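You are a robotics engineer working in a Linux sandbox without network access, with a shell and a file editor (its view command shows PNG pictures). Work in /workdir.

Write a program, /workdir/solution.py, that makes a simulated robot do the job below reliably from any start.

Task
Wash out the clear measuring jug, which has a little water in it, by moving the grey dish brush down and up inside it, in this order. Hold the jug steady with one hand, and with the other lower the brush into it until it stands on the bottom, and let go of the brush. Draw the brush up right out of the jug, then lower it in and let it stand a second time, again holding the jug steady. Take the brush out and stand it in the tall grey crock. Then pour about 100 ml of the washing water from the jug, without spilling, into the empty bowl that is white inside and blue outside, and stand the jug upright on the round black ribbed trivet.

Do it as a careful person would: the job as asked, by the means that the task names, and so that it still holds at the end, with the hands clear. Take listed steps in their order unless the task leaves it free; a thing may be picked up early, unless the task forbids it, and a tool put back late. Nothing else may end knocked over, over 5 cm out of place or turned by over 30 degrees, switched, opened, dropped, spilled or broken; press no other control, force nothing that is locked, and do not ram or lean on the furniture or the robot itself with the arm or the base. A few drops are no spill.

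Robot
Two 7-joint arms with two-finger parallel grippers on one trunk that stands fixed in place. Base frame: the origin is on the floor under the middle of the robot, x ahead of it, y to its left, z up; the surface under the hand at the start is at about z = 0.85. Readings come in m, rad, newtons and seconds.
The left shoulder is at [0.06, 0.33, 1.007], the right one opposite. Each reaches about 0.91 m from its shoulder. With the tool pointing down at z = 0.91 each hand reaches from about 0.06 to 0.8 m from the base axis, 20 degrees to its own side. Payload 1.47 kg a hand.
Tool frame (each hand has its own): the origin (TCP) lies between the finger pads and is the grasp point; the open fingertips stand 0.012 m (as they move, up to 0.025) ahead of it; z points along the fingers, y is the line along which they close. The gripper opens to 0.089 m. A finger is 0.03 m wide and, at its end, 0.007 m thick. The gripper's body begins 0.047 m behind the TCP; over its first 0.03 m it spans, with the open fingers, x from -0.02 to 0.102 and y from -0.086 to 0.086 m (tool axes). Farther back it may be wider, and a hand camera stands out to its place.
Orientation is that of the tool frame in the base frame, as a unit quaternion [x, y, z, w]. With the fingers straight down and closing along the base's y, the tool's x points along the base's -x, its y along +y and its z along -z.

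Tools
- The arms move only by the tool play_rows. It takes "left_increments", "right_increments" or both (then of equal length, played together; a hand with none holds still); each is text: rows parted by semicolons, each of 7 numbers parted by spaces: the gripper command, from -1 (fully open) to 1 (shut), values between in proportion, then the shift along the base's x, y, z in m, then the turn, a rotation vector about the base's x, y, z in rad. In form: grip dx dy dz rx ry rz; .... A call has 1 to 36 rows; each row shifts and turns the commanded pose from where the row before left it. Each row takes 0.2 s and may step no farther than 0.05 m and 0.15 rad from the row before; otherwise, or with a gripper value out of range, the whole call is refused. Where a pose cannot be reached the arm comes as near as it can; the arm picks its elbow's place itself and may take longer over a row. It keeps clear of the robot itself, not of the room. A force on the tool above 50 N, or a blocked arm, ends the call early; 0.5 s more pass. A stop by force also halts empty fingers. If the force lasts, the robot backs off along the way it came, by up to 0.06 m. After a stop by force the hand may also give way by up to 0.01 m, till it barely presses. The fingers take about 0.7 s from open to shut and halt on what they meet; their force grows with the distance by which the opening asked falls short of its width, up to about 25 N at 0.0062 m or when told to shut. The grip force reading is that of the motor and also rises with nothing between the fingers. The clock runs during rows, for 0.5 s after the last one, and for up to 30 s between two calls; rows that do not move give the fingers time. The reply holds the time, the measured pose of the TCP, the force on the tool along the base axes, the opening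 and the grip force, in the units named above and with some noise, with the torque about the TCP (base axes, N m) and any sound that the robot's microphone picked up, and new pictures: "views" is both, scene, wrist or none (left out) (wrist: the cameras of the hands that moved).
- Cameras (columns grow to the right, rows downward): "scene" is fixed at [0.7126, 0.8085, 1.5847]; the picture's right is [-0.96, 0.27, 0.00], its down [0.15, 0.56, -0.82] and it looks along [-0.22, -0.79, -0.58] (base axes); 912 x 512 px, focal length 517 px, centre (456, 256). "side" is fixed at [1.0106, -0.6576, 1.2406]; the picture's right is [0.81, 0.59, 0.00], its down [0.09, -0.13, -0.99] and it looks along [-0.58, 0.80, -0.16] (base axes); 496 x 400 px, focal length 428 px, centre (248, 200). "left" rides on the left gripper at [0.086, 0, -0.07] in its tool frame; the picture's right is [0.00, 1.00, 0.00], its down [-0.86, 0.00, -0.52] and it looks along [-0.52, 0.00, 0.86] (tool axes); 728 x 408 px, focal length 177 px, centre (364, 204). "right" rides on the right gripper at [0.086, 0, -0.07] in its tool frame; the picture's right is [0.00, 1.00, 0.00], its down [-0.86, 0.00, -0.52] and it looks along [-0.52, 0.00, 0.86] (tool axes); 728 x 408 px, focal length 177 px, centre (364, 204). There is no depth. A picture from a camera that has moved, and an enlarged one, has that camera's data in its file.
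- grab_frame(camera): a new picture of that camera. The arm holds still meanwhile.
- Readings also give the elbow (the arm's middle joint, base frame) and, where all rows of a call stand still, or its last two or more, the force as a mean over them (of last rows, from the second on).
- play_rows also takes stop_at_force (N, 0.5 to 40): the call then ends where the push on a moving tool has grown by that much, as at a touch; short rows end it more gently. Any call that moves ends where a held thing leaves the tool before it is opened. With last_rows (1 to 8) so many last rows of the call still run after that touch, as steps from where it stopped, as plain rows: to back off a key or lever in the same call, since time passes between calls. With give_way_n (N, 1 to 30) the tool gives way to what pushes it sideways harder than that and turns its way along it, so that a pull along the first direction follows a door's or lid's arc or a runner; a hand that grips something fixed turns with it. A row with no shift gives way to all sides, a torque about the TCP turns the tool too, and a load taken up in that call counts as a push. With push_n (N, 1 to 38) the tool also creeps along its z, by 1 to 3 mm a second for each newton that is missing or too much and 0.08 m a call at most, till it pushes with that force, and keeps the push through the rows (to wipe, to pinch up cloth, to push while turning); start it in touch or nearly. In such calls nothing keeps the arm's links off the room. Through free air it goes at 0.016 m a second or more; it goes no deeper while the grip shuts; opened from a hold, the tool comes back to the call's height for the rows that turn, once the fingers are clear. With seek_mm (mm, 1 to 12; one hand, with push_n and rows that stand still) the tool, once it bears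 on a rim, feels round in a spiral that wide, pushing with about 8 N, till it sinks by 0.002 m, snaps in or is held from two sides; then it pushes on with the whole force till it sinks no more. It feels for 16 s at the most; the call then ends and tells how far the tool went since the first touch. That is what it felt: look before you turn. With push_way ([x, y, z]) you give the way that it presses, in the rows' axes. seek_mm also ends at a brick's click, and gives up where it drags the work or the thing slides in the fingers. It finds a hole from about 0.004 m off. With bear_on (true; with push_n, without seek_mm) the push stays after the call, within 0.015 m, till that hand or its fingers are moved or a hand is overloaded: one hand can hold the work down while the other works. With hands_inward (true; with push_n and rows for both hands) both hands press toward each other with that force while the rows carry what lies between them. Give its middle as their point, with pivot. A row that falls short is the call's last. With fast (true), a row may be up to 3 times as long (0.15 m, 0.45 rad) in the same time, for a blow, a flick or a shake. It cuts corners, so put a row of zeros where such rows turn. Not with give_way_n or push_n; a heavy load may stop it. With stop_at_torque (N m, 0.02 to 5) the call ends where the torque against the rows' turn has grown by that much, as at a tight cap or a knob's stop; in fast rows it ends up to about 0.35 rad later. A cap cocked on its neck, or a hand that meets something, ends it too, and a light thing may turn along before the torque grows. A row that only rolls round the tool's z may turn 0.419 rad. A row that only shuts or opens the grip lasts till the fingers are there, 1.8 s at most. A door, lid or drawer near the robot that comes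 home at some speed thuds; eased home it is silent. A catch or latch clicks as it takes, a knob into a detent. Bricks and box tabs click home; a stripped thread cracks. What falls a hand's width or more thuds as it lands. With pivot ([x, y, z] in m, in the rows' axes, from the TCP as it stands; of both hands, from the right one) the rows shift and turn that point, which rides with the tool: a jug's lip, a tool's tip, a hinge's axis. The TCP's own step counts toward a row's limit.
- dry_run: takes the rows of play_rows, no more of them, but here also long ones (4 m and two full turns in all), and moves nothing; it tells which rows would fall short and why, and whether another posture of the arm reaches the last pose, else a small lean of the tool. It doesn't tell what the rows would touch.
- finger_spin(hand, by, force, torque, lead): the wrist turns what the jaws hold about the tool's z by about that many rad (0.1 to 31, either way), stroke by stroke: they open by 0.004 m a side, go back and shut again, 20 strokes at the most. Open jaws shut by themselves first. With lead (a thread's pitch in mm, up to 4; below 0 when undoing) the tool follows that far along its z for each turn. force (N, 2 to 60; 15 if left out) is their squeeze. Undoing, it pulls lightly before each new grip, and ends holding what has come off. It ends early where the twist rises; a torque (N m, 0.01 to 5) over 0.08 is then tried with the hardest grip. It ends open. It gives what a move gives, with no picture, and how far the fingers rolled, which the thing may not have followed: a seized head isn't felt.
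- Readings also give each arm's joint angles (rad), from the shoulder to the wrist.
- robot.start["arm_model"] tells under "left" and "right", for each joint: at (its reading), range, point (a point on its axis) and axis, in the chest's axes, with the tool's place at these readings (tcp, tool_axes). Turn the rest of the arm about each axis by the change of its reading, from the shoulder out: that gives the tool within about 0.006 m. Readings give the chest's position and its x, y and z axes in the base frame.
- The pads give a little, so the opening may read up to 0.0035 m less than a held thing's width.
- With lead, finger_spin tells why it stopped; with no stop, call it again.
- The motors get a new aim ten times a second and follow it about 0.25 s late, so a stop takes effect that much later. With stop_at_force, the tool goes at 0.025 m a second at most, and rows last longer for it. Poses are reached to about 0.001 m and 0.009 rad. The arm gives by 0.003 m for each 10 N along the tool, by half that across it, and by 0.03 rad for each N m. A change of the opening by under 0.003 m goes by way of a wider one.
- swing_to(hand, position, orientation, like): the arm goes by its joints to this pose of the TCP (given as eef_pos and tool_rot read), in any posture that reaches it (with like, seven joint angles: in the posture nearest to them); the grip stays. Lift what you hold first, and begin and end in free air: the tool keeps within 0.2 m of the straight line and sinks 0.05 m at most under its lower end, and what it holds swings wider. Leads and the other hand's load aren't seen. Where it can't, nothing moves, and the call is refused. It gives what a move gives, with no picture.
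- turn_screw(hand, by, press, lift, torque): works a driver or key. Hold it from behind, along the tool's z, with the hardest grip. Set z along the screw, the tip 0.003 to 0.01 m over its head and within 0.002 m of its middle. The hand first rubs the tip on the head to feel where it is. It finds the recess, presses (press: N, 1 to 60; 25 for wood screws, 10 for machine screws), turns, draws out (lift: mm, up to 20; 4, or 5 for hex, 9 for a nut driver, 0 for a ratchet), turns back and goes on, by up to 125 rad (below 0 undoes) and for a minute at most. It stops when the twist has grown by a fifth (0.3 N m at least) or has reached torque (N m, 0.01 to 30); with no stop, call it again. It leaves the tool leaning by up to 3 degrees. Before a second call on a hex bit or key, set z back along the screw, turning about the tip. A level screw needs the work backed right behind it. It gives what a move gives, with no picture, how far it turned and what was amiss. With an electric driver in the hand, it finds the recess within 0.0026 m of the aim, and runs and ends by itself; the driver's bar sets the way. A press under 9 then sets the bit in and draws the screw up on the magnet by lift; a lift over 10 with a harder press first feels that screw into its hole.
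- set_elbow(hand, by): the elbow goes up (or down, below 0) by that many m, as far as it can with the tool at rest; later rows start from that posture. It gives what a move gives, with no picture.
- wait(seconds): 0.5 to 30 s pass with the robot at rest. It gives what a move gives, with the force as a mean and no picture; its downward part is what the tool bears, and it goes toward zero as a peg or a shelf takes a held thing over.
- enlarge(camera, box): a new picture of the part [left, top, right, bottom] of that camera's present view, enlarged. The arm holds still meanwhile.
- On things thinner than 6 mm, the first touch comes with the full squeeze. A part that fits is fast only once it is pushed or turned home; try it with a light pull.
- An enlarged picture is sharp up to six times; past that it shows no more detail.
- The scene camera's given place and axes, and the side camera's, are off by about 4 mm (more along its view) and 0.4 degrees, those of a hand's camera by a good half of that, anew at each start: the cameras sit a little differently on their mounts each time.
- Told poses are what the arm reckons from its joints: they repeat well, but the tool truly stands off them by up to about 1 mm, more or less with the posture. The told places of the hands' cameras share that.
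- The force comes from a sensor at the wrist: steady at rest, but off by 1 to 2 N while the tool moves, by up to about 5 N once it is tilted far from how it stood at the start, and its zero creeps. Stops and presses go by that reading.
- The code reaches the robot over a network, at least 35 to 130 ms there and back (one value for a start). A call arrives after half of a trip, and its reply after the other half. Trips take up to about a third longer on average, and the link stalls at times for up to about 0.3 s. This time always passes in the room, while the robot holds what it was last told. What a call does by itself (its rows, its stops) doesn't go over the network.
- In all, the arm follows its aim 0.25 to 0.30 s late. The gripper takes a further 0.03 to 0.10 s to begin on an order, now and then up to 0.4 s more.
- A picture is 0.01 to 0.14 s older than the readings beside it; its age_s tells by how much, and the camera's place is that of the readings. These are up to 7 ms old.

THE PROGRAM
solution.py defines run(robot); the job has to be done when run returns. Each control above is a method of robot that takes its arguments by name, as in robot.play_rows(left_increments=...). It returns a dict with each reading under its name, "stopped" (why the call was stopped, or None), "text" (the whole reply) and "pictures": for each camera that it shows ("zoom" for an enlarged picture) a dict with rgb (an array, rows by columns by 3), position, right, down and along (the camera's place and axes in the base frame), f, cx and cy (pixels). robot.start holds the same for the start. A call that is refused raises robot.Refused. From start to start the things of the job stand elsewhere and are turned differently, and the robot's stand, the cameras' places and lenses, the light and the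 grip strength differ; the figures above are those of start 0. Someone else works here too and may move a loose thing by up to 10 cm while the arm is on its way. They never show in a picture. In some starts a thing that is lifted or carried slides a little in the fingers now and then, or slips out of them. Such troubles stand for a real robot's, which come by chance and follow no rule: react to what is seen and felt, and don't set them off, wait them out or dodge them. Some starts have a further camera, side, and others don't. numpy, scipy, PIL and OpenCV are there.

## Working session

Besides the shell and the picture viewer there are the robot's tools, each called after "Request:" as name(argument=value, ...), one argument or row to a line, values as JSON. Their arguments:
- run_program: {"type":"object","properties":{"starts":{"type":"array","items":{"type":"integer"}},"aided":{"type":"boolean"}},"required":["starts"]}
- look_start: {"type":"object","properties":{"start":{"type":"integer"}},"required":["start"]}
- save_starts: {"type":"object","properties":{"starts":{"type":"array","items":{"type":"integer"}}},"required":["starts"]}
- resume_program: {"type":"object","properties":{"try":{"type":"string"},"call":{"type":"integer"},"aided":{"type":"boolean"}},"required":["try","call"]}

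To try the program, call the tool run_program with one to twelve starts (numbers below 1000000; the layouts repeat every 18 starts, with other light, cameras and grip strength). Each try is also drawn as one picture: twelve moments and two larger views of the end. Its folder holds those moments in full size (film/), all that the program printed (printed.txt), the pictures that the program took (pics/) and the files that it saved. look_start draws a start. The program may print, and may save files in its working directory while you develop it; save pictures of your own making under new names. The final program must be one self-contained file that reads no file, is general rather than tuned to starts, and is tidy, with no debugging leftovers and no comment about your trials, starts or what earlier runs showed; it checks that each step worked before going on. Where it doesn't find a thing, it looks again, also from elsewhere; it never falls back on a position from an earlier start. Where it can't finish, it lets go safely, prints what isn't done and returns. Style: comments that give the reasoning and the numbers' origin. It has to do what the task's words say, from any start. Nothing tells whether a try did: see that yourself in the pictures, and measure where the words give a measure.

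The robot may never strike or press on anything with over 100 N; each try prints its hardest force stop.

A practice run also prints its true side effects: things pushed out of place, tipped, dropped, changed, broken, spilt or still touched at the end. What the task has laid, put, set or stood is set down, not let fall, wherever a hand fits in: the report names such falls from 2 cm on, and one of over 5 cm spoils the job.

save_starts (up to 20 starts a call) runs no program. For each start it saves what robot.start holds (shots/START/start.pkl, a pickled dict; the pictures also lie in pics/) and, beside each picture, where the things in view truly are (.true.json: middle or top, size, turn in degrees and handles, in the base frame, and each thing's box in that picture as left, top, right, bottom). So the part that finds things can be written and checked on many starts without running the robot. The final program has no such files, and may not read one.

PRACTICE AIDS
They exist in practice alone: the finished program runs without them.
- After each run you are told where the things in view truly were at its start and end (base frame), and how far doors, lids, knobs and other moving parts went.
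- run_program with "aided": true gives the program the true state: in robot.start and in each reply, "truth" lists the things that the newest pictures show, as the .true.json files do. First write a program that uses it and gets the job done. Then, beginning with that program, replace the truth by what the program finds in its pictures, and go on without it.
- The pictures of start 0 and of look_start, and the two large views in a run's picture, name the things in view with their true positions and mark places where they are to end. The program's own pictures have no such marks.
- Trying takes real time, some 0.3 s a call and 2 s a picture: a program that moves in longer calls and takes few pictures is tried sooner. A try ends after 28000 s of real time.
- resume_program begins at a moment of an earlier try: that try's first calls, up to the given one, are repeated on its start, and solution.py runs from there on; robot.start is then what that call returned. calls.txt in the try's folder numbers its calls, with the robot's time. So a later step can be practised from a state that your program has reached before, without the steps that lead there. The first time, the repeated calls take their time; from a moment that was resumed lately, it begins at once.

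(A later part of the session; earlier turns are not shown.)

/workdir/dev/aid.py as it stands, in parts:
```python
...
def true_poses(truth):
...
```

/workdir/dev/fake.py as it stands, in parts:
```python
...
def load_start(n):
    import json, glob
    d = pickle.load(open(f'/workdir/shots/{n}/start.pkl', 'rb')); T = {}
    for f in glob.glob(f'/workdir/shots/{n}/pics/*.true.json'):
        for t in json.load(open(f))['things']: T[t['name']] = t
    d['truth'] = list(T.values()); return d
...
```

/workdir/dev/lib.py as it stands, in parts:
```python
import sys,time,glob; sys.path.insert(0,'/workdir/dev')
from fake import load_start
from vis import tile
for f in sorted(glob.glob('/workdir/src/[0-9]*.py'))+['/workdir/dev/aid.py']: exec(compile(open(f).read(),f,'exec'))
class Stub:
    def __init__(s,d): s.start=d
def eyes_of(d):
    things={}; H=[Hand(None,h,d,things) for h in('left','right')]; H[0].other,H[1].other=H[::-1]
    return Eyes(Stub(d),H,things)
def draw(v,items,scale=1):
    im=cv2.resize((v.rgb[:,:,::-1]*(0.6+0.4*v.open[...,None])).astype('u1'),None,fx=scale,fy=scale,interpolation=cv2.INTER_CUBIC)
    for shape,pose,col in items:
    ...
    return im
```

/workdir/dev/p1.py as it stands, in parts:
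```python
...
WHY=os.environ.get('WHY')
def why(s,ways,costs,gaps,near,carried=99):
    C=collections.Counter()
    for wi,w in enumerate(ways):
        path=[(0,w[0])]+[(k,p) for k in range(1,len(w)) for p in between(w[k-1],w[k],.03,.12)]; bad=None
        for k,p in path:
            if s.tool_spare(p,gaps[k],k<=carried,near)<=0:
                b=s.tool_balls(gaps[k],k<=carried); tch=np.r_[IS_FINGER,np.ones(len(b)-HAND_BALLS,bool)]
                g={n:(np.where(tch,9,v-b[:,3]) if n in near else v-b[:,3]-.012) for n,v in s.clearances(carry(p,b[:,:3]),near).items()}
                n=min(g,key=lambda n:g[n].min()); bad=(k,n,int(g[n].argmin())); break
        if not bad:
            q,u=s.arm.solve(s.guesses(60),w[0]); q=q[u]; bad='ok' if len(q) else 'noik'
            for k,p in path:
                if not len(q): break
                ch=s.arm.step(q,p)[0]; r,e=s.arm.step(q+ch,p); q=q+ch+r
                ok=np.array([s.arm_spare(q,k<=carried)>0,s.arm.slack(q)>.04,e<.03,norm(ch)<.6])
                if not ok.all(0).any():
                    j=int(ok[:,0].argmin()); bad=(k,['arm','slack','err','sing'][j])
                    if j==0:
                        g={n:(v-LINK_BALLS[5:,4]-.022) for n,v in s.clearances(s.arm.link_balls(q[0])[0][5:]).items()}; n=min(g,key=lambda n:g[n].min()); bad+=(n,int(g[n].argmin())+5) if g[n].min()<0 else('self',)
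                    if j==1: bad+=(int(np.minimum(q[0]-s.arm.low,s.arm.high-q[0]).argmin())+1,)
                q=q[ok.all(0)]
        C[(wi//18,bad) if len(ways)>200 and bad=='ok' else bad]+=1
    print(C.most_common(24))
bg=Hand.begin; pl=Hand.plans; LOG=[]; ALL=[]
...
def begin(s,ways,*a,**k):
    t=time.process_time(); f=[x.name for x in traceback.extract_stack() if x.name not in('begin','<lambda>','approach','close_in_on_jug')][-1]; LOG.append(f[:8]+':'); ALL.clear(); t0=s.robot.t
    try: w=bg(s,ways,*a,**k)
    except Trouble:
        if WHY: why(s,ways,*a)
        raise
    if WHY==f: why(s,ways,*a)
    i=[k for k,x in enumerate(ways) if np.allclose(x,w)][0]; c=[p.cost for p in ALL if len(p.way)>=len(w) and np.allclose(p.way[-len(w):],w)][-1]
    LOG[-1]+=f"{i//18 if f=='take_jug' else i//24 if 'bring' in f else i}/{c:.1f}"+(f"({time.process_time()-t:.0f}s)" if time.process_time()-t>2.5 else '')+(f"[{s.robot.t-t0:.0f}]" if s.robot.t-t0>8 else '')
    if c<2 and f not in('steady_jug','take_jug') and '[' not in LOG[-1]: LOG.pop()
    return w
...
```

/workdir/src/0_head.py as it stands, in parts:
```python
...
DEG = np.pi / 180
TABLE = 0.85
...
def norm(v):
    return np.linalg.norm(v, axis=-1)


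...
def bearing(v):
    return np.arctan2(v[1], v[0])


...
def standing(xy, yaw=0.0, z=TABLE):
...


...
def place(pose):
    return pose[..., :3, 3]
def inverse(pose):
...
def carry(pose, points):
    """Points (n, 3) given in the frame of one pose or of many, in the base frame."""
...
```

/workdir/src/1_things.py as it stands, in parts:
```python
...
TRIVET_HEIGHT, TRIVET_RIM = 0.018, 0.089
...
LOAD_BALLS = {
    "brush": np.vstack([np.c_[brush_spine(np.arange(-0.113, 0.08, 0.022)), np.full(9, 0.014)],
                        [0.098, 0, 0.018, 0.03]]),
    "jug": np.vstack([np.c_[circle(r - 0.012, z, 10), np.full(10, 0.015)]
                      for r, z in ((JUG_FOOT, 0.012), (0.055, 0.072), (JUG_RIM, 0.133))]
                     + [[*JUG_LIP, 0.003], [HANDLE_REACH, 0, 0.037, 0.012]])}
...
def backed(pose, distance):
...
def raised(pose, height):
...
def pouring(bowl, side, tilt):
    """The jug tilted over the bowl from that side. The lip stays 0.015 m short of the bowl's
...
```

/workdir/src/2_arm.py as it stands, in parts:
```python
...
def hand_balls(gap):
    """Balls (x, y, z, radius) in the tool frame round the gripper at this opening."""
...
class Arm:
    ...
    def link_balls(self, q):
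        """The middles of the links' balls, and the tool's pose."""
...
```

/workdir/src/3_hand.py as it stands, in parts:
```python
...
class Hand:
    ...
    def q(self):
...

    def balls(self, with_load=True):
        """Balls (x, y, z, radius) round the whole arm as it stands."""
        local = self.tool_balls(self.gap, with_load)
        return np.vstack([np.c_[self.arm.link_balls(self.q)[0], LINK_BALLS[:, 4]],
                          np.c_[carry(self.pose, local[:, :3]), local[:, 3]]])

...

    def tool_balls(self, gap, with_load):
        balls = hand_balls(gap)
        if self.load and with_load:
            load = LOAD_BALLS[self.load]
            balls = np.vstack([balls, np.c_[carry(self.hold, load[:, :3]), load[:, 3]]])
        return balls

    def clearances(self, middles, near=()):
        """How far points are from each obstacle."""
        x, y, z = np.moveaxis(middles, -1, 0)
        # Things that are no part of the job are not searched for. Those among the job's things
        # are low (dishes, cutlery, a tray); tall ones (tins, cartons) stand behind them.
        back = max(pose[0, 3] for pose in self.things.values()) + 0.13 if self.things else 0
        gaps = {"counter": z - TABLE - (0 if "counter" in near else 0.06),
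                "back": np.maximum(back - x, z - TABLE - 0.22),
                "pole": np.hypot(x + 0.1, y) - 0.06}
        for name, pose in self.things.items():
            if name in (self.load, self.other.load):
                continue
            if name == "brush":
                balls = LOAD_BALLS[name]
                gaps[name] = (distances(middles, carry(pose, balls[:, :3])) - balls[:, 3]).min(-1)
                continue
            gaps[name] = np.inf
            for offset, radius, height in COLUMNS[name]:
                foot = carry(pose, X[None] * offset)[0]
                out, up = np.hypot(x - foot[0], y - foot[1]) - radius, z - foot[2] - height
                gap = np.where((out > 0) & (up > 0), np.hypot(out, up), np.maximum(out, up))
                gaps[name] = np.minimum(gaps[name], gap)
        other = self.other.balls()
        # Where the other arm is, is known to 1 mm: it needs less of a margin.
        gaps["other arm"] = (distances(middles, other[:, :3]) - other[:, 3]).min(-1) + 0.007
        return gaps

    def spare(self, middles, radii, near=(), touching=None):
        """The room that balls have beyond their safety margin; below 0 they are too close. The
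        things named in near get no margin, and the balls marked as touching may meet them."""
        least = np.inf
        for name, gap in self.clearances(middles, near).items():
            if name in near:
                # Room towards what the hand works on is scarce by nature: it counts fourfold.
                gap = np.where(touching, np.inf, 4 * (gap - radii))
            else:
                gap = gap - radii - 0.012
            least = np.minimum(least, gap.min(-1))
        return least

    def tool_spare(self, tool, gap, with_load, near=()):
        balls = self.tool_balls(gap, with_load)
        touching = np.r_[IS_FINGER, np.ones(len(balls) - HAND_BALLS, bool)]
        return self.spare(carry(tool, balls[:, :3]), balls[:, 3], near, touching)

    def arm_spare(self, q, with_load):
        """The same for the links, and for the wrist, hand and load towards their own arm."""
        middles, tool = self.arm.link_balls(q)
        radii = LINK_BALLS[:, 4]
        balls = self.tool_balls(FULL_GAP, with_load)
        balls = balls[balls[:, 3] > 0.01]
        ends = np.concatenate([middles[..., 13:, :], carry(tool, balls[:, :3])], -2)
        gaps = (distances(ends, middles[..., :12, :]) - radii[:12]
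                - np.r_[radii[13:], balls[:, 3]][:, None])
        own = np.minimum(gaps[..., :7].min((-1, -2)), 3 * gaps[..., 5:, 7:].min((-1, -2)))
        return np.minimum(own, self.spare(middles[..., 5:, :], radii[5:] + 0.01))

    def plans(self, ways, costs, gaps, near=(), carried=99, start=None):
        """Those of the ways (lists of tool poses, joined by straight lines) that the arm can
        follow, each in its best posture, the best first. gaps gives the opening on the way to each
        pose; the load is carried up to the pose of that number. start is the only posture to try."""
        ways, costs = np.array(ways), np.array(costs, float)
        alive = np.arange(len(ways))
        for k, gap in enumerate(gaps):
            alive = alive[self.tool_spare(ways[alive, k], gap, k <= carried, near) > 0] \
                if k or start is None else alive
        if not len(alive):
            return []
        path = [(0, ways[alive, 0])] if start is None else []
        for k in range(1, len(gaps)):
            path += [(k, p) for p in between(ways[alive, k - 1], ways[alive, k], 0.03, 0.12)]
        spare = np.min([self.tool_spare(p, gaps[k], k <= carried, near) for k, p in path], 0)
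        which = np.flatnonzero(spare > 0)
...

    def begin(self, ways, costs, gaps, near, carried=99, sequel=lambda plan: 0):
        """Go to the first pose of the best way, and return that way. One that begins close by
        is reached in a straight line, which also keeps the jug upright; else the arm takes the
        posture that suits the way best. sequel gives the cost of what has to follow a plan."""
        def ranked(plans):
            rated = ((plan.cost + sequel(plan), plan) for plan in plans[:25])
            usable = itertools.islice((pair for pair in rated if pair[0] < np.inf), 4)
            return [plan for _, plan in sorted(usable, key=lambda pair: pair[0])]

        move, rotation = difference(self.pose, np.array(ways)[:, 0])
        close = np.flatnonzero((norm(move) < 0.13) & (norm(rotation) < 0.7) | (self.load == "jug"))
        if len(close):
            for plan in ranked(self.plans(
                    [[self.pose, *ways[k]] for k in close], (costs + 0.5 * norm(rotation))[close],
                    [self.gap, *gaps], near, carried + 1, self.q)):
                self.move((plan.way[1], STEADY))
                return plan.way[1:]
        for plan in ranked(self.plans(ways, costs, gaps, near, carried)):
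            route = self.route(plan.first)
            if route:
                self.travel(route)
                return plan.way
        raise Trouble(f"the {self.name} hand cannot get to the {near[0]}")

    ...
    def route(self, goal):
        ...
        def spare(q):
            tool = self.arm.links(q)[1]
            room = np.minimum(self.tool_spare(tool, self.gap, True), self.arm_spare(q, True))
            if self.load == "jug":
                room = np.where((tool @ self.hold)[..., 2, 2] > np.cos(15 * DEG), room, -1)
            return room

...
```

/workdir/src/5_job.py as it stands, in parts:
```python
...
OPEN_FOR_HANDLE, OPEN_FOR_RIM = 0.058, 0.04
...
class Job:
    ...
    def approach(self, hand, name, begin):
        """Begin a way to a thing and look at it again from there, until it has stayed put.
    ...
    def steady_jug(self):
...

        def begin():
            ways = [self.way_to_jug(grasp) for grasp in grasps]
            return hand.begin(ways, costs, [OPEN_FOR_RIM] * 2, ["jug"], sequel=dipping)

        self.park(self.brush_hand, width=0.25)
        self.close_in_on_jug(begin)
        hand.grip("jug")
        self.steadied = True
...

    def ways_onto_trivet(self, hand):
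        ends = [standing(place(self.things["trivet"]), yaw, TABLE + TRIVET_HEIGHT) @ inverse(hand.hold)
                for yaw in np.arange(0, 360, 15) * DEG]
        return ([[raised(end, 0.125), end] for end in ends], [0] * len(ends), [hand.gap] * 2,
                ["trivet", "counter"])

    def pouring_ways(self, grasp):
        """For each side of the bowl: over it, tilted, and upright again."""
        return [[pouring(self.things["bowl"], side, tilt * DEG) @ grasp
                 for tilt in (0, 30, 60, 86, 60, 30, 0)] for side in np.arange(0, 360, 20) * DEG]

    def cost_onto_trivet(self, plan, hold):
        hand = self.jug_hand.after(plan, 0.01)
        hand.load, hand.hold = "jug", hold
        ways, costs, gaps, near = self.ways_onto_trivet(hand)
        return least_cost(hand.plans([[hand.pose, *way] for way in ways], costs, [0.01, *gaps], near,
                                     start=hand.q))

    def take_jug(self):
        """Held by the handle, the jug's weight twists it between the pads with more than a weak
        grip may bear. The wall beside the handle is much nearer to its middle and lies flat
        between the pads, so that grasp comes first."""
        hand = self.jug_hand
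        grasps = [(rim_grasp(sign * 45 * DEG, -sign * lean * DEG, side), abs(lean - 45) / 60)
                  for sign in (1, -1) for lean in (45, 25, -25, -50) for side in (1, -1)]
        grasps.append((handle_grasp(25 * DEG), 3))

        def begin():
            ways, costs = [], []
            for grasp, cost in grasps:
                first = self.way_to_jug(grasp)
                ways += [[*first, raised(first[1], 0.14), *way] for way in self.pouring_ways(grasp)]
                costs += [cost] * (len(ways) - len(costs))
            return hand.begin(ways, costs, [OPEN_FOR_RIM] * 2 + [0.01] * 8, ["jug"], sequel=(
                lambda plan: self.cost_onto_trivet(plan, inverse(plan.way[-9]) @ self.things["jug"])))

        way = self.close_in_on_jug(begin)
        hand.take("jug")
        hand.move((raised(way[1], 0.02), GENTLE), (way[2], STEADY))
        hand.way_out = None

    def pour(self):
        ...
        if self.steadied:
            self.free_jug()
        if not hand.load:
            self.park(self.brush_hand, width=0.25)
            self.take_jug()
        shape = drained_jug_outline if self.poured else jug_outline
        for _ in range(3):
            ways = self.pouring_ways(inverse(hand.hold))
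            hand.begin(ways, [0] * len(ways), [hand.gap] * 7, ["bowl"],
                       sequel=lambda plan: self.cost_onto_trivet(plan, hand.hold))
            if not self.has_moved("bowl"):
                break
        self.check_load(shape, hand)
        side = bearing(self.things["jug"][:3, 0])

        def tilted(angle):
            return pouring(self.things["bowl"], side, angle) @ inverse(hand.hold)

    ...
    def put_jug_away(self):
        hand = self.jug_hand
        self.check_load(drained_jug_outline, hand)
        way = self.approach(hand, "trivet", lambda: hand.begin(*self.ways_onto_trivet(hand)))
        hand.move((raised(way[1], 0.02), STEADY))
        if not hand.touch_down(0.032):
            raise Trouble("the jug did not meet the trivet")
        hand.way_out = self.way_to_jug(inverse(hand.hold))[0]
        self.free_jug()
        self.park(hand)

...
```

View /workdir/start0/pics/000_scene.png

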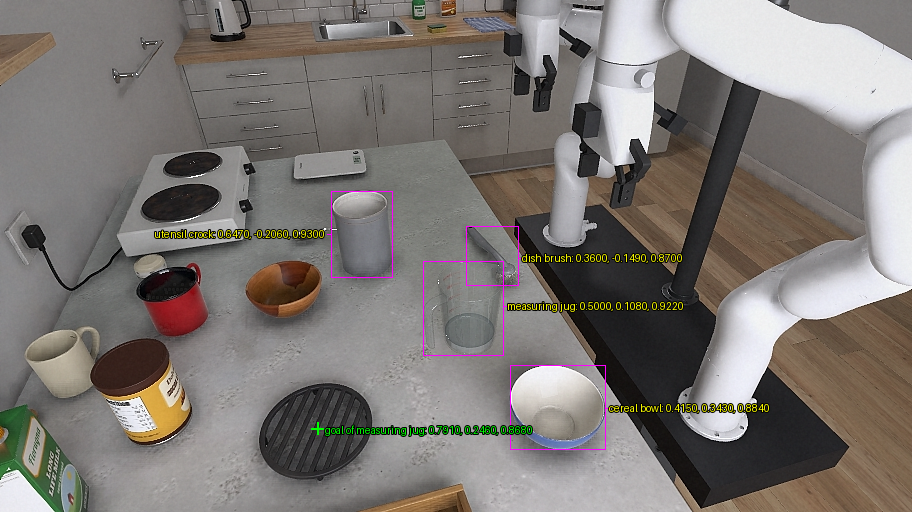

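```bash
cd /workdir/dev; export OMP_NUM_THREADS=1; cat > t0.py <<'E'
from lib import *
for n in range(18):
    d=load_start(n); T=true_poses(d['truth'])
    sh=np.array([0.06,0.33])
    print(n,' '.join(f"{k}:{T[k][0,3]:.2f},{T[k][1,3]:.2f}"+(f"@{bearing(T[k][:3,0])/DEG:.0f}" if k in('jug','brush') else '') for k in('jug','brush','crock','bowl','trivet')),'triv r %.3f'%norm(T['trivet'][:2,3]-sh))
for n in range(18,38):
    d=load_start(n); T=true_poses(d['truth'])
    print(n,' '.join(f"{k}:{T[k][0,3]:.2f},{T[k][1,3]:.2f}"+(f"@{bearing(T[k][:3,0])/DEG:.0f}" if k in('jug','brush') else '') for k in('jug','brush','crock','bowl','trivet')),'triv r %.3f'%norm(T['trivet'][:2,3]-sh), d['chest position'])
E
python3 t0.py
```

```text
0 jug:0.49,0.10@22 brush:0.36,-0.15@95 crock:0.65,-0.21 bowl:0.41,0.34 trivet:0.79,0.25 triv r 0.736
1 jug:0.45,0.05@82 brush:0.32,0.02@-96 crock:0.51,-0.14 bowl:0.32,0.37 trivet:0.68,0.23 triv r 0.623
2 jug:0.54,0.04@179 brush:0.44,-0.16@-111 crock:0.64,-0.13 bowl:0.57,0.27 trivet:0.82,0.18 triv r 0.776
3 jug:0.55,0.13@89 brush:0.40,-0.13@-77 crock:0.64,-0.15 bowl:0.47,0.47 trivet:0.79,0.14 triv r 0.751
4 jug:0.45,0.18@-165 brush:0.41,-0.21@155 crock:0.65,-0.14 bowl:0.45,0.41 trivet:0.85,0.26 triv r 0.797
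5 jug:0.55,0.05@90 brush:0.39,0.01@-65 crock:0.65,-0.12 bowl:0.48,0.46 trivet:0.76,0.25 triv r 0.707
6 jug:0.47,0.01@-8 brush:0.45,-0.25@82 crock:0.66,-0.17 bowl:0.41,0.38 trivet:0.83,0.17 triv r 0.785
7 jug:0.34,0.14@-44 brush:0.29,-0.15@92 crock:0.54,-0.21 bowl:0.34,0.47 trivet:0.82,0.28 triv r 0.763
8 jug:0.59,0.20@173 brush:0.38,0.03@-94 crock:0.61,-0.14 bowl:0.37,0.53 trivet:0.82,0.28 triv r 0.762
9 jug:0.52,0.09@101 brush:0.37,-0.14@-78 crock:0.57,-0.16 bowl:0.37,0.46 trivet:0.75,0.24 triv r 0.697
10 jug:0.46,-0.04@174 brush:0.35,-0.26@112 crock:0.67,-0.14 bowl:0.44,0.18 trivet:0.72,0.25 triv r 0.662
11 jug:0.47,0.06@-146 brush:0.36,-0.31@-177 crock:0.54,-0.12 bowl:0.26,0.26 trivet:0.75,0.22 triv r 0.700
12 jug:0.63,0.05@-15 brush:0.41,-0.01@-80 crock:0.65,-0.19 bowl:0.58,0.33 trivet:0.86,0.17 triv r 0.814
13 jug:0.55,0.00@90 brush:0.50,-0.13@3 crock:0.58,-0.29 bowl:0.40,0.39 trivet:0.85,0.15 triv r 0.815
14 jug:0.48,0.19@-114 brush:0.44,-0.15@118 crock:0.63,-0.24 bowl:0.41,0.49 trivet:0.90,0.19 triv r 0.848
15 jug:0.55,-0.04@88 brush:0.33,-0.07@-59 crock:0.61,-0.27 bowl:0.32,0.18 trivet:0.59,0.21 triv r 0.539
16 jug:0.57,0.05@2 brush:0.36,-0.10@78 crock:0.56,-0.12 bowl:0.33,0.30 trivet:0.74,0.30 triv r 0.684
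17 jug:0.58,0.08@-22 brush:0.46,-0.17@-85 crock:0.65,-0.14 bowl:0.37,0.12 trivet:0.85,0.14 triv r 0.810
18 jug:0.49,0.10@22 brush:0.36,-0.15@95 crock:0.65,-0.21 bowl:0.41,0.34 trivet:0.79,0.25 triv r 0.736 [-0.0001, 0.0001, 1.0069]
19 jug:0.45,0.05@82 brush:0.32,0.02@-96 crock:0.51,-0.14 bowl:0.32,0.37 trivet:0.68,0.23 triv r 0.623 [0.0001, -0.0001, 1.0068]
20 jug:0.54,0.04@179 brush:0.44,-0.16@-111 crock:0.64,-0.13 bowl:0.57,0.27 trivet:0.82,0.18 triv r 0.776 [-0.0, 0.0, 1.0072]
21 jug:0.55,0.13@89 brush:0.40,-0.13@-77 crock:0.64,-0.15 bowl:0.47,0.47 trivet:0.79,0.14 triv r 0.751 [0.0002, 0.0, 1.0072]
22 jug:0.45,0.18@-165 brush:0.41,-0.21@155 crock:0.65,-0.14 bowl:0.45,0.41 trivet:0.85,0.26 triv r 0.797 [0.0, -0.0001, 1.0071]
23 jug:0.55,0.05@90 brush:0.39,0.01@-64 crock:0.65,-0.12 bowl:0.48,0.46 trivet:0.76,0.25 triv r 0.707 [-0.0, -0.0001, 1.007]
24 jug:0.47,0.01@-8 brush:0.45,-0.25@82 crock:0.66,-0.17 bowl:0.41,0.38 trivet:0.83,0.17 triv r 0.785 [-0.0, -0.0, 1.0071]
25 jug:0.35,0.14@-44 brush:0.29,-0.15@92 crock:0.54,-0.21 bowl:0.34,0.47 trivet:0.82,0.28 triv r 0.763 [-0.0001, 0.0001, 1.0069]
26 jug:0.59,0.20@173 brush:0.38,0.03@-94 crock:0.61,-0.14 bowl:0.37,0.53 trivet:0.82,0.28 triv r 0.762 [0.0, 0.0001, 1.007]
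27 jug:0.52,0.09@101 brush:0.37,-0.14@-78 crock:0.57,-0.16 bowl:0.37,0.46 trivet:0.75,0.24 triv r 0.697 [-0.0, 0.0001, 1.007]
28 jug:0.46,-0.04@174 brush:0.35,-0.26@112 crock:0.67,-0.14 bowl:0.44,0.18 trivet:0.72,0.25 triv r 0.662 [0.0, 0.0, 1.0071]
29 jug:0.47,0.06@-146 brush:0.36,-0.31@-177 crock:0.54,-0.12 bowl:0.26,0.26 trivet:0.75,0.22 triv r 0.700 [-0.0, -0.0001, 1.0071]
30 jug:0.63,0.05@-15 brush:0.41,-0.01@-80 crock:0.65,-0.19 bowl:0.58,0.33 trivet:0.86,0.17 triv r 0.814 [-0.0001, -0.0001, 1.0071]
31 jug:0.55,0.00@90 brush:0.50,-0.13@3 crock:0.58,-0.29 bowl:0.40,0.39 trivet:0.85,0.15 triv r 0.815 [0.0001, 0.0, 1.0071]
32 jug:0.48,0.19@-114 brush:0.44,-0.15@118 crock:0.63,-0.24 bowl:0.41,0.49 trivet:0.90,0.19 triv r 0.848 [-0.0001, -0.0, 1.0071]
33 jug:0.55,-0.04@88 brush:0.33,-0.07@-59 crock:0.61,-0.27 bowl:0.32,0.18 trivet:0.59,0.21 triv r 0.539 [0.0001, 0.0, 1.0071]
34 jug:0.57,0.05@2 brush:0.36,-0.10@78 crock:0.56,-0.12 bowl:0.33,0.30 trivet:0.74,0.30 triv r 0.684 [0.0, 0.0, 1.0069]
35 jug:0.58,0.08@-22 brush:0.46,-0.17@-85 crock:0.65,-0.14 bowl:0.37,0.12 trivet:0.85,0.14 triv r 0.810 [-0.0002, 0.0001, 1.0068]
36 jug:0.49,0.10@22 brush:0.36,-0.15@95 crock:0.65,-0.21 bowl:0.41,0.34 trivet:0.79,0.25 triv r 0.736 [0.0, 0.0001, 1.007]
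37 jug:0.45,0.05@82 brush:0.32,0.02@-96 crock:0.51,-0.14 bowl:0.32,0.37 trivet:0.68,0.23 triv r 0.623 [0.0001, -0.0001, 1.007]
```

```bash
cd /workdir; python3 - <<'E'
import re
p='src/3_hand.py'; s=open(p).read()
s=s.replace('''    def balls(self, with_load=True):
        """Balls (x, y, z, radius) round the whole arm as it stands."""
        local = self.tool_balls(self.gap, with_load)''','''    def balls(self):
        """Balls (x, y, z, radius) round the whole arm as it stands."""
        local = self.tool_balls(self.gap, self.load)''')
s=s.replace('''    def tool_balls(self, gap, with_load):
        balls = hand_balls(gap)
        if self.load and with_load:
            load = LOAD_BALLS[self.load]
            balls = np.vstack([balls, np.c_[carry(self.hold, load[:, :3]), load[:, 3]]])
        return balls

    def clearances(self, middles, near=()):''','''    def tool_balls(self, gap, load):
        balls = hand_balls(gap)
        if load and self.load:
            more = LOAD_BALLS[load]
            balls = np.vstack([balls, np.c_[carry(self.hold, more[:, :3]), more[:, 3]]])
        return balls

    def clearances(self, middles, load, near):''')
s=s.replace("if name in (self.load, self.other.load):","if name in (load, self.load, self.other.load):")
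s=s.replace("def spare(self, middles, radii, near=(), touching=None):","def spare(self, middles, radii, load, near=(), touching=None):")
s=s.replace("self.clearances(middles, near).items()","self.clearances(middles, load, near).items()")
s=s.replace("return self.spare(carry(tool, balls[:, :3]), balls[:, 3], near, touching)","return self.spare(carry(tool, balls[:, :3]), balls[:, 3], load, near, touching)")
s=s.replace("radii[5:] + 0.01))","radii[5:] + 0.01, load))")
s=s.replace("with_load","load")
s=s.replace("near=(), carried=99, start=None","near, switch=np.inf, start=None")
s=s.replace('''pose; the load is carried up to the pose of that number. start is the only posture to try."""
''','''pose. At the pose numbered switch the hand lets its load go, or takes up the first thing in
        near. start is the only posture to try."""
        loads = [self.load if k <= switch else None if self.load else near[0]
                 for k in range(len(gaps))]
''')
s=s.replace("k <= carried","loads[k]").replace("carried=99","switch=np.inf").replace("near, carried","near, switch")
s=s.replace("self.tool_spare(tool, self.gap, True), self.arm_spare(q, True)","self.tool_spare(tool, self.gap, self.load), self.arm_spare(q, self.load)")
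open(p,'w').write(s)

p='src/5_job.py'; s=open(p).read()
a=s.index('    def pouring_ways'); b=s.index('    def take_jug')
s=s[:a]+'''    def pouring_ways(self, grasp):
        """For each side of the bowl: over it, tilted, upright again, and on to the trivet. That
        may be at the end of the arm's reach, so the wrist stays as near as it can there."""
        ends = np.array(self.ways_onto_trivet(grasp))
        last = ends[norm(place(backed(ends[:, 1], 0.27)) - self.jug_hand.arm.shoulder).argmin()]
        return [[pouring(self.things["bowl"], side, tilt * DEG) @ grasp
                 for tilt in (0, 30, 60, 86, 60, 30, 0)] + list(last)
                for side in np.arange(0, 360, 20) * DEG]

'''+s[b:]
a=s.index('    def ways_onto_trivet'); b=s.index('    def pouring_ways')
s=s[:a]+'''    def ways_onto_trivet(self, grasp):
        ends = [standing(place(self.things["trivet"]), yaw, TABLE + TRIVET_HEIGHT) @ grasp
                for yaw in np.arange(0, 360, 15) * DEG]
        return [[raised(end, 0.1), end] for end in ends]

'''+s[b:]
s=s.replace('''[OPEN_FOR_RIM] * 2 + [0.01] * 8, ["jug"], sequel=(
                lambda plan: self.cost_onto_trivet(plan, inverse(plan.way[-9]) @ self.things["jug"])))''','''[OPEN_FOR_RIM] * 2 + [0.01] * 10,
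                              ["jug", "trivet", "counter"], switch=1)''')
s=s.replace('''[hand.gap] * 7, ["bowl"],
                       sequel=lambda plan: self.cost_onto_trivet(plan, hand.hold))''','''[hand.gap] * 9, ["bowl", "trivet", "counter"])''')
s=s.replace('''        way = self.approach(hand, "trivet", lambda: hand.begin(*self.ways_onto_trivet(hand)))
''','''
        def begin():
            ways = self.ways_onto_trivet(inverse(hand.hold))
            return hand.begin(ways, [0] * len(ways), [hand.gap] * 2, ["trivet", "counter"])

        way = self.approach(hand, "trivet", begin)
''')
open(p,'w').write(s)

p='dev/p1.py'; s=open(p).read()
s=s.replace("near,carried=99):\n","near,switch=99,**kw):\n    loads=[s.load if k<=switch else None if s.load else near[0] for k in range(len(gaps))]\n").replace("k<=carried","loads[k]")
s=s.replace("s.clearances(carry(p,b[:,:3]),near)","s.clearances(carry(p,b[:,:3]),loads[k],near)").replace("s.clearances(s.arm.link_balls(q[0])[0][5:])","s.clearances(s.arm.link_balls(q[0])[0][5:],loads[k],())")
s=s.replace("why(s,ways,*a)","why(s,ways,*a,**k)")
open(p,'w').write(s)
E
cd dev; export OMP_NUM_THREADS=1; (python3 p1.py 0 9 > /tmp/a.txt 2>&1 & python3 p1.py 9 18 > /tmp/b.txt 2>&1; wait); cat /tmp/a.txt /tmp/b.txt
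```

```text
0 yaw 22 95 ok t=119 cpu=6 steady_j:32/1.6 bring_br:2/2.7 bring_br:2/2.1 bring_br:2/2.1 bring_br:2/2.1 take_jug:11/1.7
1 yaw 82 -96 FAIL the right hand cannot get to the brush t=1 cpu=0 reach_ly:
2 yaw 179 -111 FAIL the right hand cannot get to the brush t=1 cpu=0 reach_ly:
3 yaw 89 -77 ok t=117 cpu=7 steady_j:2/1.5(3s) take_jug:16/4.8
4 yaw -165 155 ok t=116 cpu=8 steady_j:7/1.4 take_jug:14/3.0(3s)
5 yaw 90 -65 ok t=116 cpu=6 reach_ly:4/2.4 steady_j:2/1.5 reach_st:6/2.3 take_jug:16/4.1
6 yaw -8 82 FAIL the left hand cannot get to the trivet t=106 cpu=8 steady_j:24/1.7 bring_br:2/2.6 bring_br:2/2.1 bring_br:2/2.1 bring_br:2/2.1 take_jug:3/2.6 pour:5/2.8 put_jug_:
7 yaw -44 92 ok t=122 cpu=7 steady_j:38/1.6(3s) bring_br:1/2.6 bring_br:1/2.1 bring_br:1/2.1 bring_br:1/2.1 take_jug:13/2.4 pour:5/2.4
8 yaw 173 -94 ok t=115 cpu=9 steady_j:7/1.2(3s) take_jug:10/2.0(3s)
9 yaw 101 -78 ok t=116 cpu=6 steady_j:2/1.5 take_jug:16/3.9
10 yaw 174 112 ok t=116 cpu=7 steady_j:9/1.8(3s) bring_br:2/2.6 bring_br:2/2.2 reach_st:6/2.2 bring_br:2/2.2 bring_br:2/2.2 reach_st:6/2.2 take_jug:4/3.7
11 yaw -146 -177 ok t=114 cpu=8 steady_j:7/1.2 take_jug:10/1.1
12 yaw -15 -80 FAIL the left hand cannot get to the jug t=79 cpu=7 steady_j:36/1.6(3s) bring_br:2/2.5 bring_br:2/2.1 bring_br:2/2.3 bring_br:2/2.2 take_jug:
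13 yaw 90 3 ok t=114 cpu=6 steady_j:2/1.5 take_jug:16/5.0 pour:6/2.0
14 yaw -114 118 ok t=117 cpu=8 steady_j:18/1.6 bring_br:2/2.7 bring_br:2/2.2 reach_st:30/2.4 bring_br:2/2.2 bring_br:2/2.2 reach_st:30/2.2 take_jug:14/3.3(3s)
15 yaw 88 -59 FAIL the right hand cannot get to the brush t=1 cpu=0 reach_ly:
16 yaw 2 78 ok t=122 cpu=6 steady_j:32/1.6 bring_br:2/2.7 bring_br:2/2.1 bring_br:2/2.1 bring_br:2/2.1 take_jug:3/1.3
17 yaw -22 -85 FAIL the left hand cannot get to the jug t=74 cpu=6 steady_j:36/1.7 bring_br:2/2.5 bring_br:2/2.2 bring_br:2/2.2 bring_br:2/2.2 take_jug:
```

```bash
cd /workdir/dev; export OMP_NUM_THREADS=1; python3 - <<'E'
s=open('p1.py').read()
s=s.replace("C[(wi//18,bad) if len(ways)>200 and bad=='ok' else bad]+=1","C[(wi//18,bad) if len(ways)>200 else bad]+=1").replace("print(C.most_common(24))","""if len(ways)>200:
        for g in range(len(ways)//18): print(g,[(k[1],v) for k,v in C.most_common() if k[0]==g][:7])
    else: print(C.most_common(24))""")
open('p1.py','w').write(s)
E
(WHY=take_jug python3 p1.py 9 10 > /tmp/a.txt 2>&1 & WHY=take_jug python3 p1.py 12 13 > /tmp/b.txt 2>&1; wait); cat /tmp/a.txt /tmp/b.txt
```

```text
0 [((6, 'arm', 'counter', 15), 9), ((5, 'arm', 'counter', 8), 2), ((5, 'arm', 'self'), 2), ((3, 'slack', 6), 2), ((5, 'slack', 7), 1), ((5, 'slack', 5), 1), ((3, 'slack', 7), 1)]
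1 [((6, 'arm', 'counter', 15), 6), ((5, 'arm', 'counter', 8), 3), ((5, 'arm', 'self'), 2), ((6, 'arm', 'counter', 8), 2), ((5, 'slack', 4), 1), ((5, 'slack', 6), 1), ((6, 'arm', 'self'), 1)]
2 [('ok', 8), ((3, 'slack', 7), 5), ((6, 'arm', 'self'), 2), ((10, 'slack', 7), 2), ((4, 'arm', 'counter', 8), 1)]
3 [('ok', 9), ((6, 'arm', 'self'), 6), ((6, 'arm', 'counter', 8), 1), ((3, 'slack', 7), 1), ((6, 'slack', 7), 1)]
4 [('ok', 12), ((3, 'slack', 7), 6)]
5 [('ok', 12), ((10, 'slack', 7), 3), ((10, 'slack', 4), 2), ((3, 'slack', 7), 1)]
6 [('ok', 10), ((3, 'arm', 'self'), 5), ((3, 'slack', 4), 2), ((3, 'err'), 1)]
7 [('ok', 9), ((3, 'slack', 4), 5), ((3, 'err'), 1), ((3, 'arm', 'pole', 7), 1), ((3, 'slack', 7), 1), ((3, 'arm', 'self'), 1)]
8 [('noik', 18)]
9 [('noik', 18)]
10 [('noik', 18)]
11 [('noik', 18)]
12 [('ok', 11), ((10, 'slack', 7), 7)]
13 [('ok', 15), ((6, 'arm', 'counter', 8), 2), ((6, 'slack', 7), 1)]
14 [('ok', 10), ((3, 'slack', 4), 2), ((10, 'slack', 7), 2), ((3, 'err'), 1), ((10, 'slack', 5), 1), ((5, 'slack', 5), 1), ((10, 'slack', 4), 1)]
15 [('ok', 13), ((3, 'slack', 4), 2), ((6, 'arm', 'counter', 8), 2), ((3, 'err'), 1)]
16 [((3, 'slack', 4), 4), ('ok', 4), ((3, 'err'), 3), ((3, 'arm', 'counter', 5), 2), ((6, 'slack', 6), 1), ((3, 'arm', 'pole', 7), 1), ((3, 'arm', 'pole', 10), 1)]
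9 yaw 101 -78 ok t=116 cpu=59 steady_j:2/1.5 take_jug:16/3.9(54s)
0 [((3, 'slack', 4), 8), ((6, 'arm', 'counter', 15), 3), ((3, 'slack', 7), 3), ((6, 'arm', 'counter', 13), 2), ((6, 'arm', 'counter', 7), 1), ((3, 'arm', 'pole', 8), 1)]
1 [((6, 'arm', 'counter', 15), 5), ((3, 'slack', 4), 5), ((6, 'slack', 7), 2), ((6, 'arm', 'counter', 13), 2), ((6, 'slack', 5), 1), ((3, 'arm', 'counter', 8), 1), ((3, 'err'), 1)]
2 [((3, 'slack', 4), 8), ((6, 'arm', 'counter', 13), 2), ((3, 'slack', 7), 2), ((10, 'slack', 4), 1), ((6, 'arm', 'counter', 14), 1), ((5, 'arm', 'counter', 7), 1), ((4, 'arm', 'counter', 5), 1)]
3 [((3, 'slack', 4), 8), ((10, 'err'), 2), ((10, 'slack', 4), 2), ((6, 'arm', 'counter', 14), 1), ((6, 'slack', 5), 1), ((6, 'arm', 'counter', 13), 1), ((10, 'sing'), 1)]
4 [('noik', 18)]
5 [('noik', 18)]
6 [('noik', 18)]
7 [('noik', 18)]
8 [((6, 'arm', 'counter', 15), 7), ((3, 'slack', 4), 7), ((6, 'arm', 'counter', 7), 1), ((5, 'slack', 4), 1), ((6, 'arm', 'counter', 8), 1), ((6, 'slack', 5), 1)]
9 [((3, 'slack', 4), 7), ((3, 'slack', 7), 6), ((6, 'arm', 'counter', 15), 3), ((6, 'arm', 'counter', 14), 1), ((6, 'arm', 'counter', 13), 1)]
10 [((2, 'slack', 4), 18)]
11 [((2, 'slack', 4), 18)]
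12 [('noik', 18)]
13 [('noik', 18)]
14 [('noik', 18)]
15 [('noik', 18)]
16 [('noik', 18)]
12 yaw -15 -80 FAIL the left hand cannot get to the jug t=79 cpu=35 steady_j:36/1.6(3s) bring_br:2/2.5 bring_br:2/2.1 bring_br:2/2.3 bring_br:2/2.2 take_jug:
```

```bash
cd /workdir/dev; cat e4.py; grep -n "rim_grasp" e3.py; cat ../runs/006_start9/printed.txt | head -40; ls ../runs/006_start9
```

```text
def run(robot):
    g = Rig(robot)
    try: work(robot, g)
    except Exception: print(g.readings['text']); raise
    finally: pickle.dump(g.pics, open('e.pkl', 'wb'))
def work(robot, g):
    L, R, T = g.L, g.R, g.things
    def rep(tag):
        J = L.pose @ L.hold; t = g.tr('jug')
        print('  ', tag, g.readings['clock'], L.gap, g.readings['left_finger_force'], np.round((t['centre'] - carry(J, np.array([[0.0145, 0, 0.0725]]))[0]) * 1000), t['yaw'], 'tilt', t['tilt'], '%.0f' % (np.arccos(min(1, J[2, 2])) / DEG), *extra(g.readings))
    R.move((shift([0, -0.2, 0]) @ R.pose, BRISK))
    def wall(p, z):
        along = -X * np.cos(p) - Z * np.sin(p); G = tool_pose(np.array([0.0495 + 0.0105 * z / 0.145, 0, z]), along, Y)
        return G @ shift([-0.015, 0, -0.025])
    tests = [('rim45', [rim_grasp(w * 45 * DEG, -w * 45 * DEG, s) for w in (-1, 1) for s in (-1, 1)], 0.04, 0, True),
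             ('h45', [handle_grasp(45 * DEG)], 0.06, 0, False), ('h30', [handle_grasp(30 * DEG)], 0.06, 0, False),
             ('wall65', [wall(65 * DEG, 0.106)], 0.05, 0, False),
             ('side', [tool_pose(np.array([0.095, s * 0.016, 0.10]), -Y * s * np.cos(0.2) - Z * np.sin(0.2), X * f) for s in (-1, 1) for f in (-1, 1)], 0.026, 0, False)]
    for name, Gs, gap, shut, tilt in tests:
        J0 = T['jug'] = true_poses(g.readings['truth'])['jug']
        ways = []
        for G in Gs:
            H = J0 @ G; w = [shift(Z * 0.06) @ H if 'rim' in name else backed(H, 0.05), H, shift(Z * 0.025) @ H]
            if tilt: w += [shift(Z * 0.12) @ H, J0 @ shift(Z * 0.2) @ turn(Y * -60 * DEG) @ shift(-Z * 0.07) @ G]
            ways.append(w)
        if name == 'side': T['jug'] = J0 @ shift(-X * 0.018)
        k = g.go(L, ways, [0] * len(ways), [gap] + [0.0] * (len(w) - 1), near=('jug', 'counter'))
        if k is None: continue
        w = ways[k]; print(name)
        L.set_gap(gap); L.move((w[1], GENTLE)); L.hold = inverse(L.pose) @ J0; rep('open'); L.set_gap(shut); rep('held')
        L.move((w[2], GENTLE)); rep('lifted')
        if name in ('side', 'wall65'): g.zoom(name, 'scene', place(L.pose), 0.12)
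        if tilt:
            L.move((w[3], STEADY)); rep('high'); g.grab(name, 'left'); L.move((w[4], STEADY)); rep('tilted'); L.move((w[3], STEADY), (w[2], STEADY)); rep('back')
        L.move((w[1], GENTLE)); L.set_gap(gap); L.move((w[0], STEADY))
22:                        G = rim_grasp(where, sl * lean * DEG, side); H = J0 @ G
plan left 3 2.04
rim45
   open 7.3 0.0395 0.0 [ 0. -0. -0.] 101.0 tilt 0 0
   held 8.7 0.008 22.3 [-2. -1.  1.] 99.0 tilt 1 0
   lifted 9.8 0.0084 21.7 [-2. -1.  1.] 99.0 tilt 1 0
   high 11.2 0.0084 21.8 [-1. -1.  1.] 99.0 tilt 1 0
   tilted 14.4 0.0084 21.6 [-2. -2. -0.] 96.0 tilt 59 59
   back 18.2 0.0084 22.2 [-2. -2.  1.] 99.0 tilt 1 1
plan left 0 0.38
h45
   open 26.8 0.0595 0.0 [ 0.  0. -0.] 98.0 tilt 0 0
   held 28.2 0.022 21.9 [ 0.  0. -1.] 99.0 tilt 0 0
   lifted 29.4 0.022 22.7 [ -0.   2. -16.] 98.0 tilt 11 0
plan left 0 0.18
h30
   open 37.9 0.0595 0.0 [ 0.  0. -1.] 98.0 tilt 0 0
   held 39.2 0.0217 22.4 [-0.  0.  1.] 98.0 tilt 0 0
   lifted 40.4 0.0217 21.8 [-1.  0. -1.] 98.0 tilt 0 0
plan left 0 1.26
wall65
   open 49.7 0.0504 0.0 [ 0.  0. -0.] 98.0 tilt 0 0
   held 51.0 0.0217 21.7 [ 0. -0. -1.] 98.0 tilt 0 0
   lifted 52.2 0.0217 21.9 [-0.  1. -3.] 98.0 tilt 2 0
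NO PLAN
calls.txt
e.pkl
film
film.png
pics
printed.txt
solution.py
```

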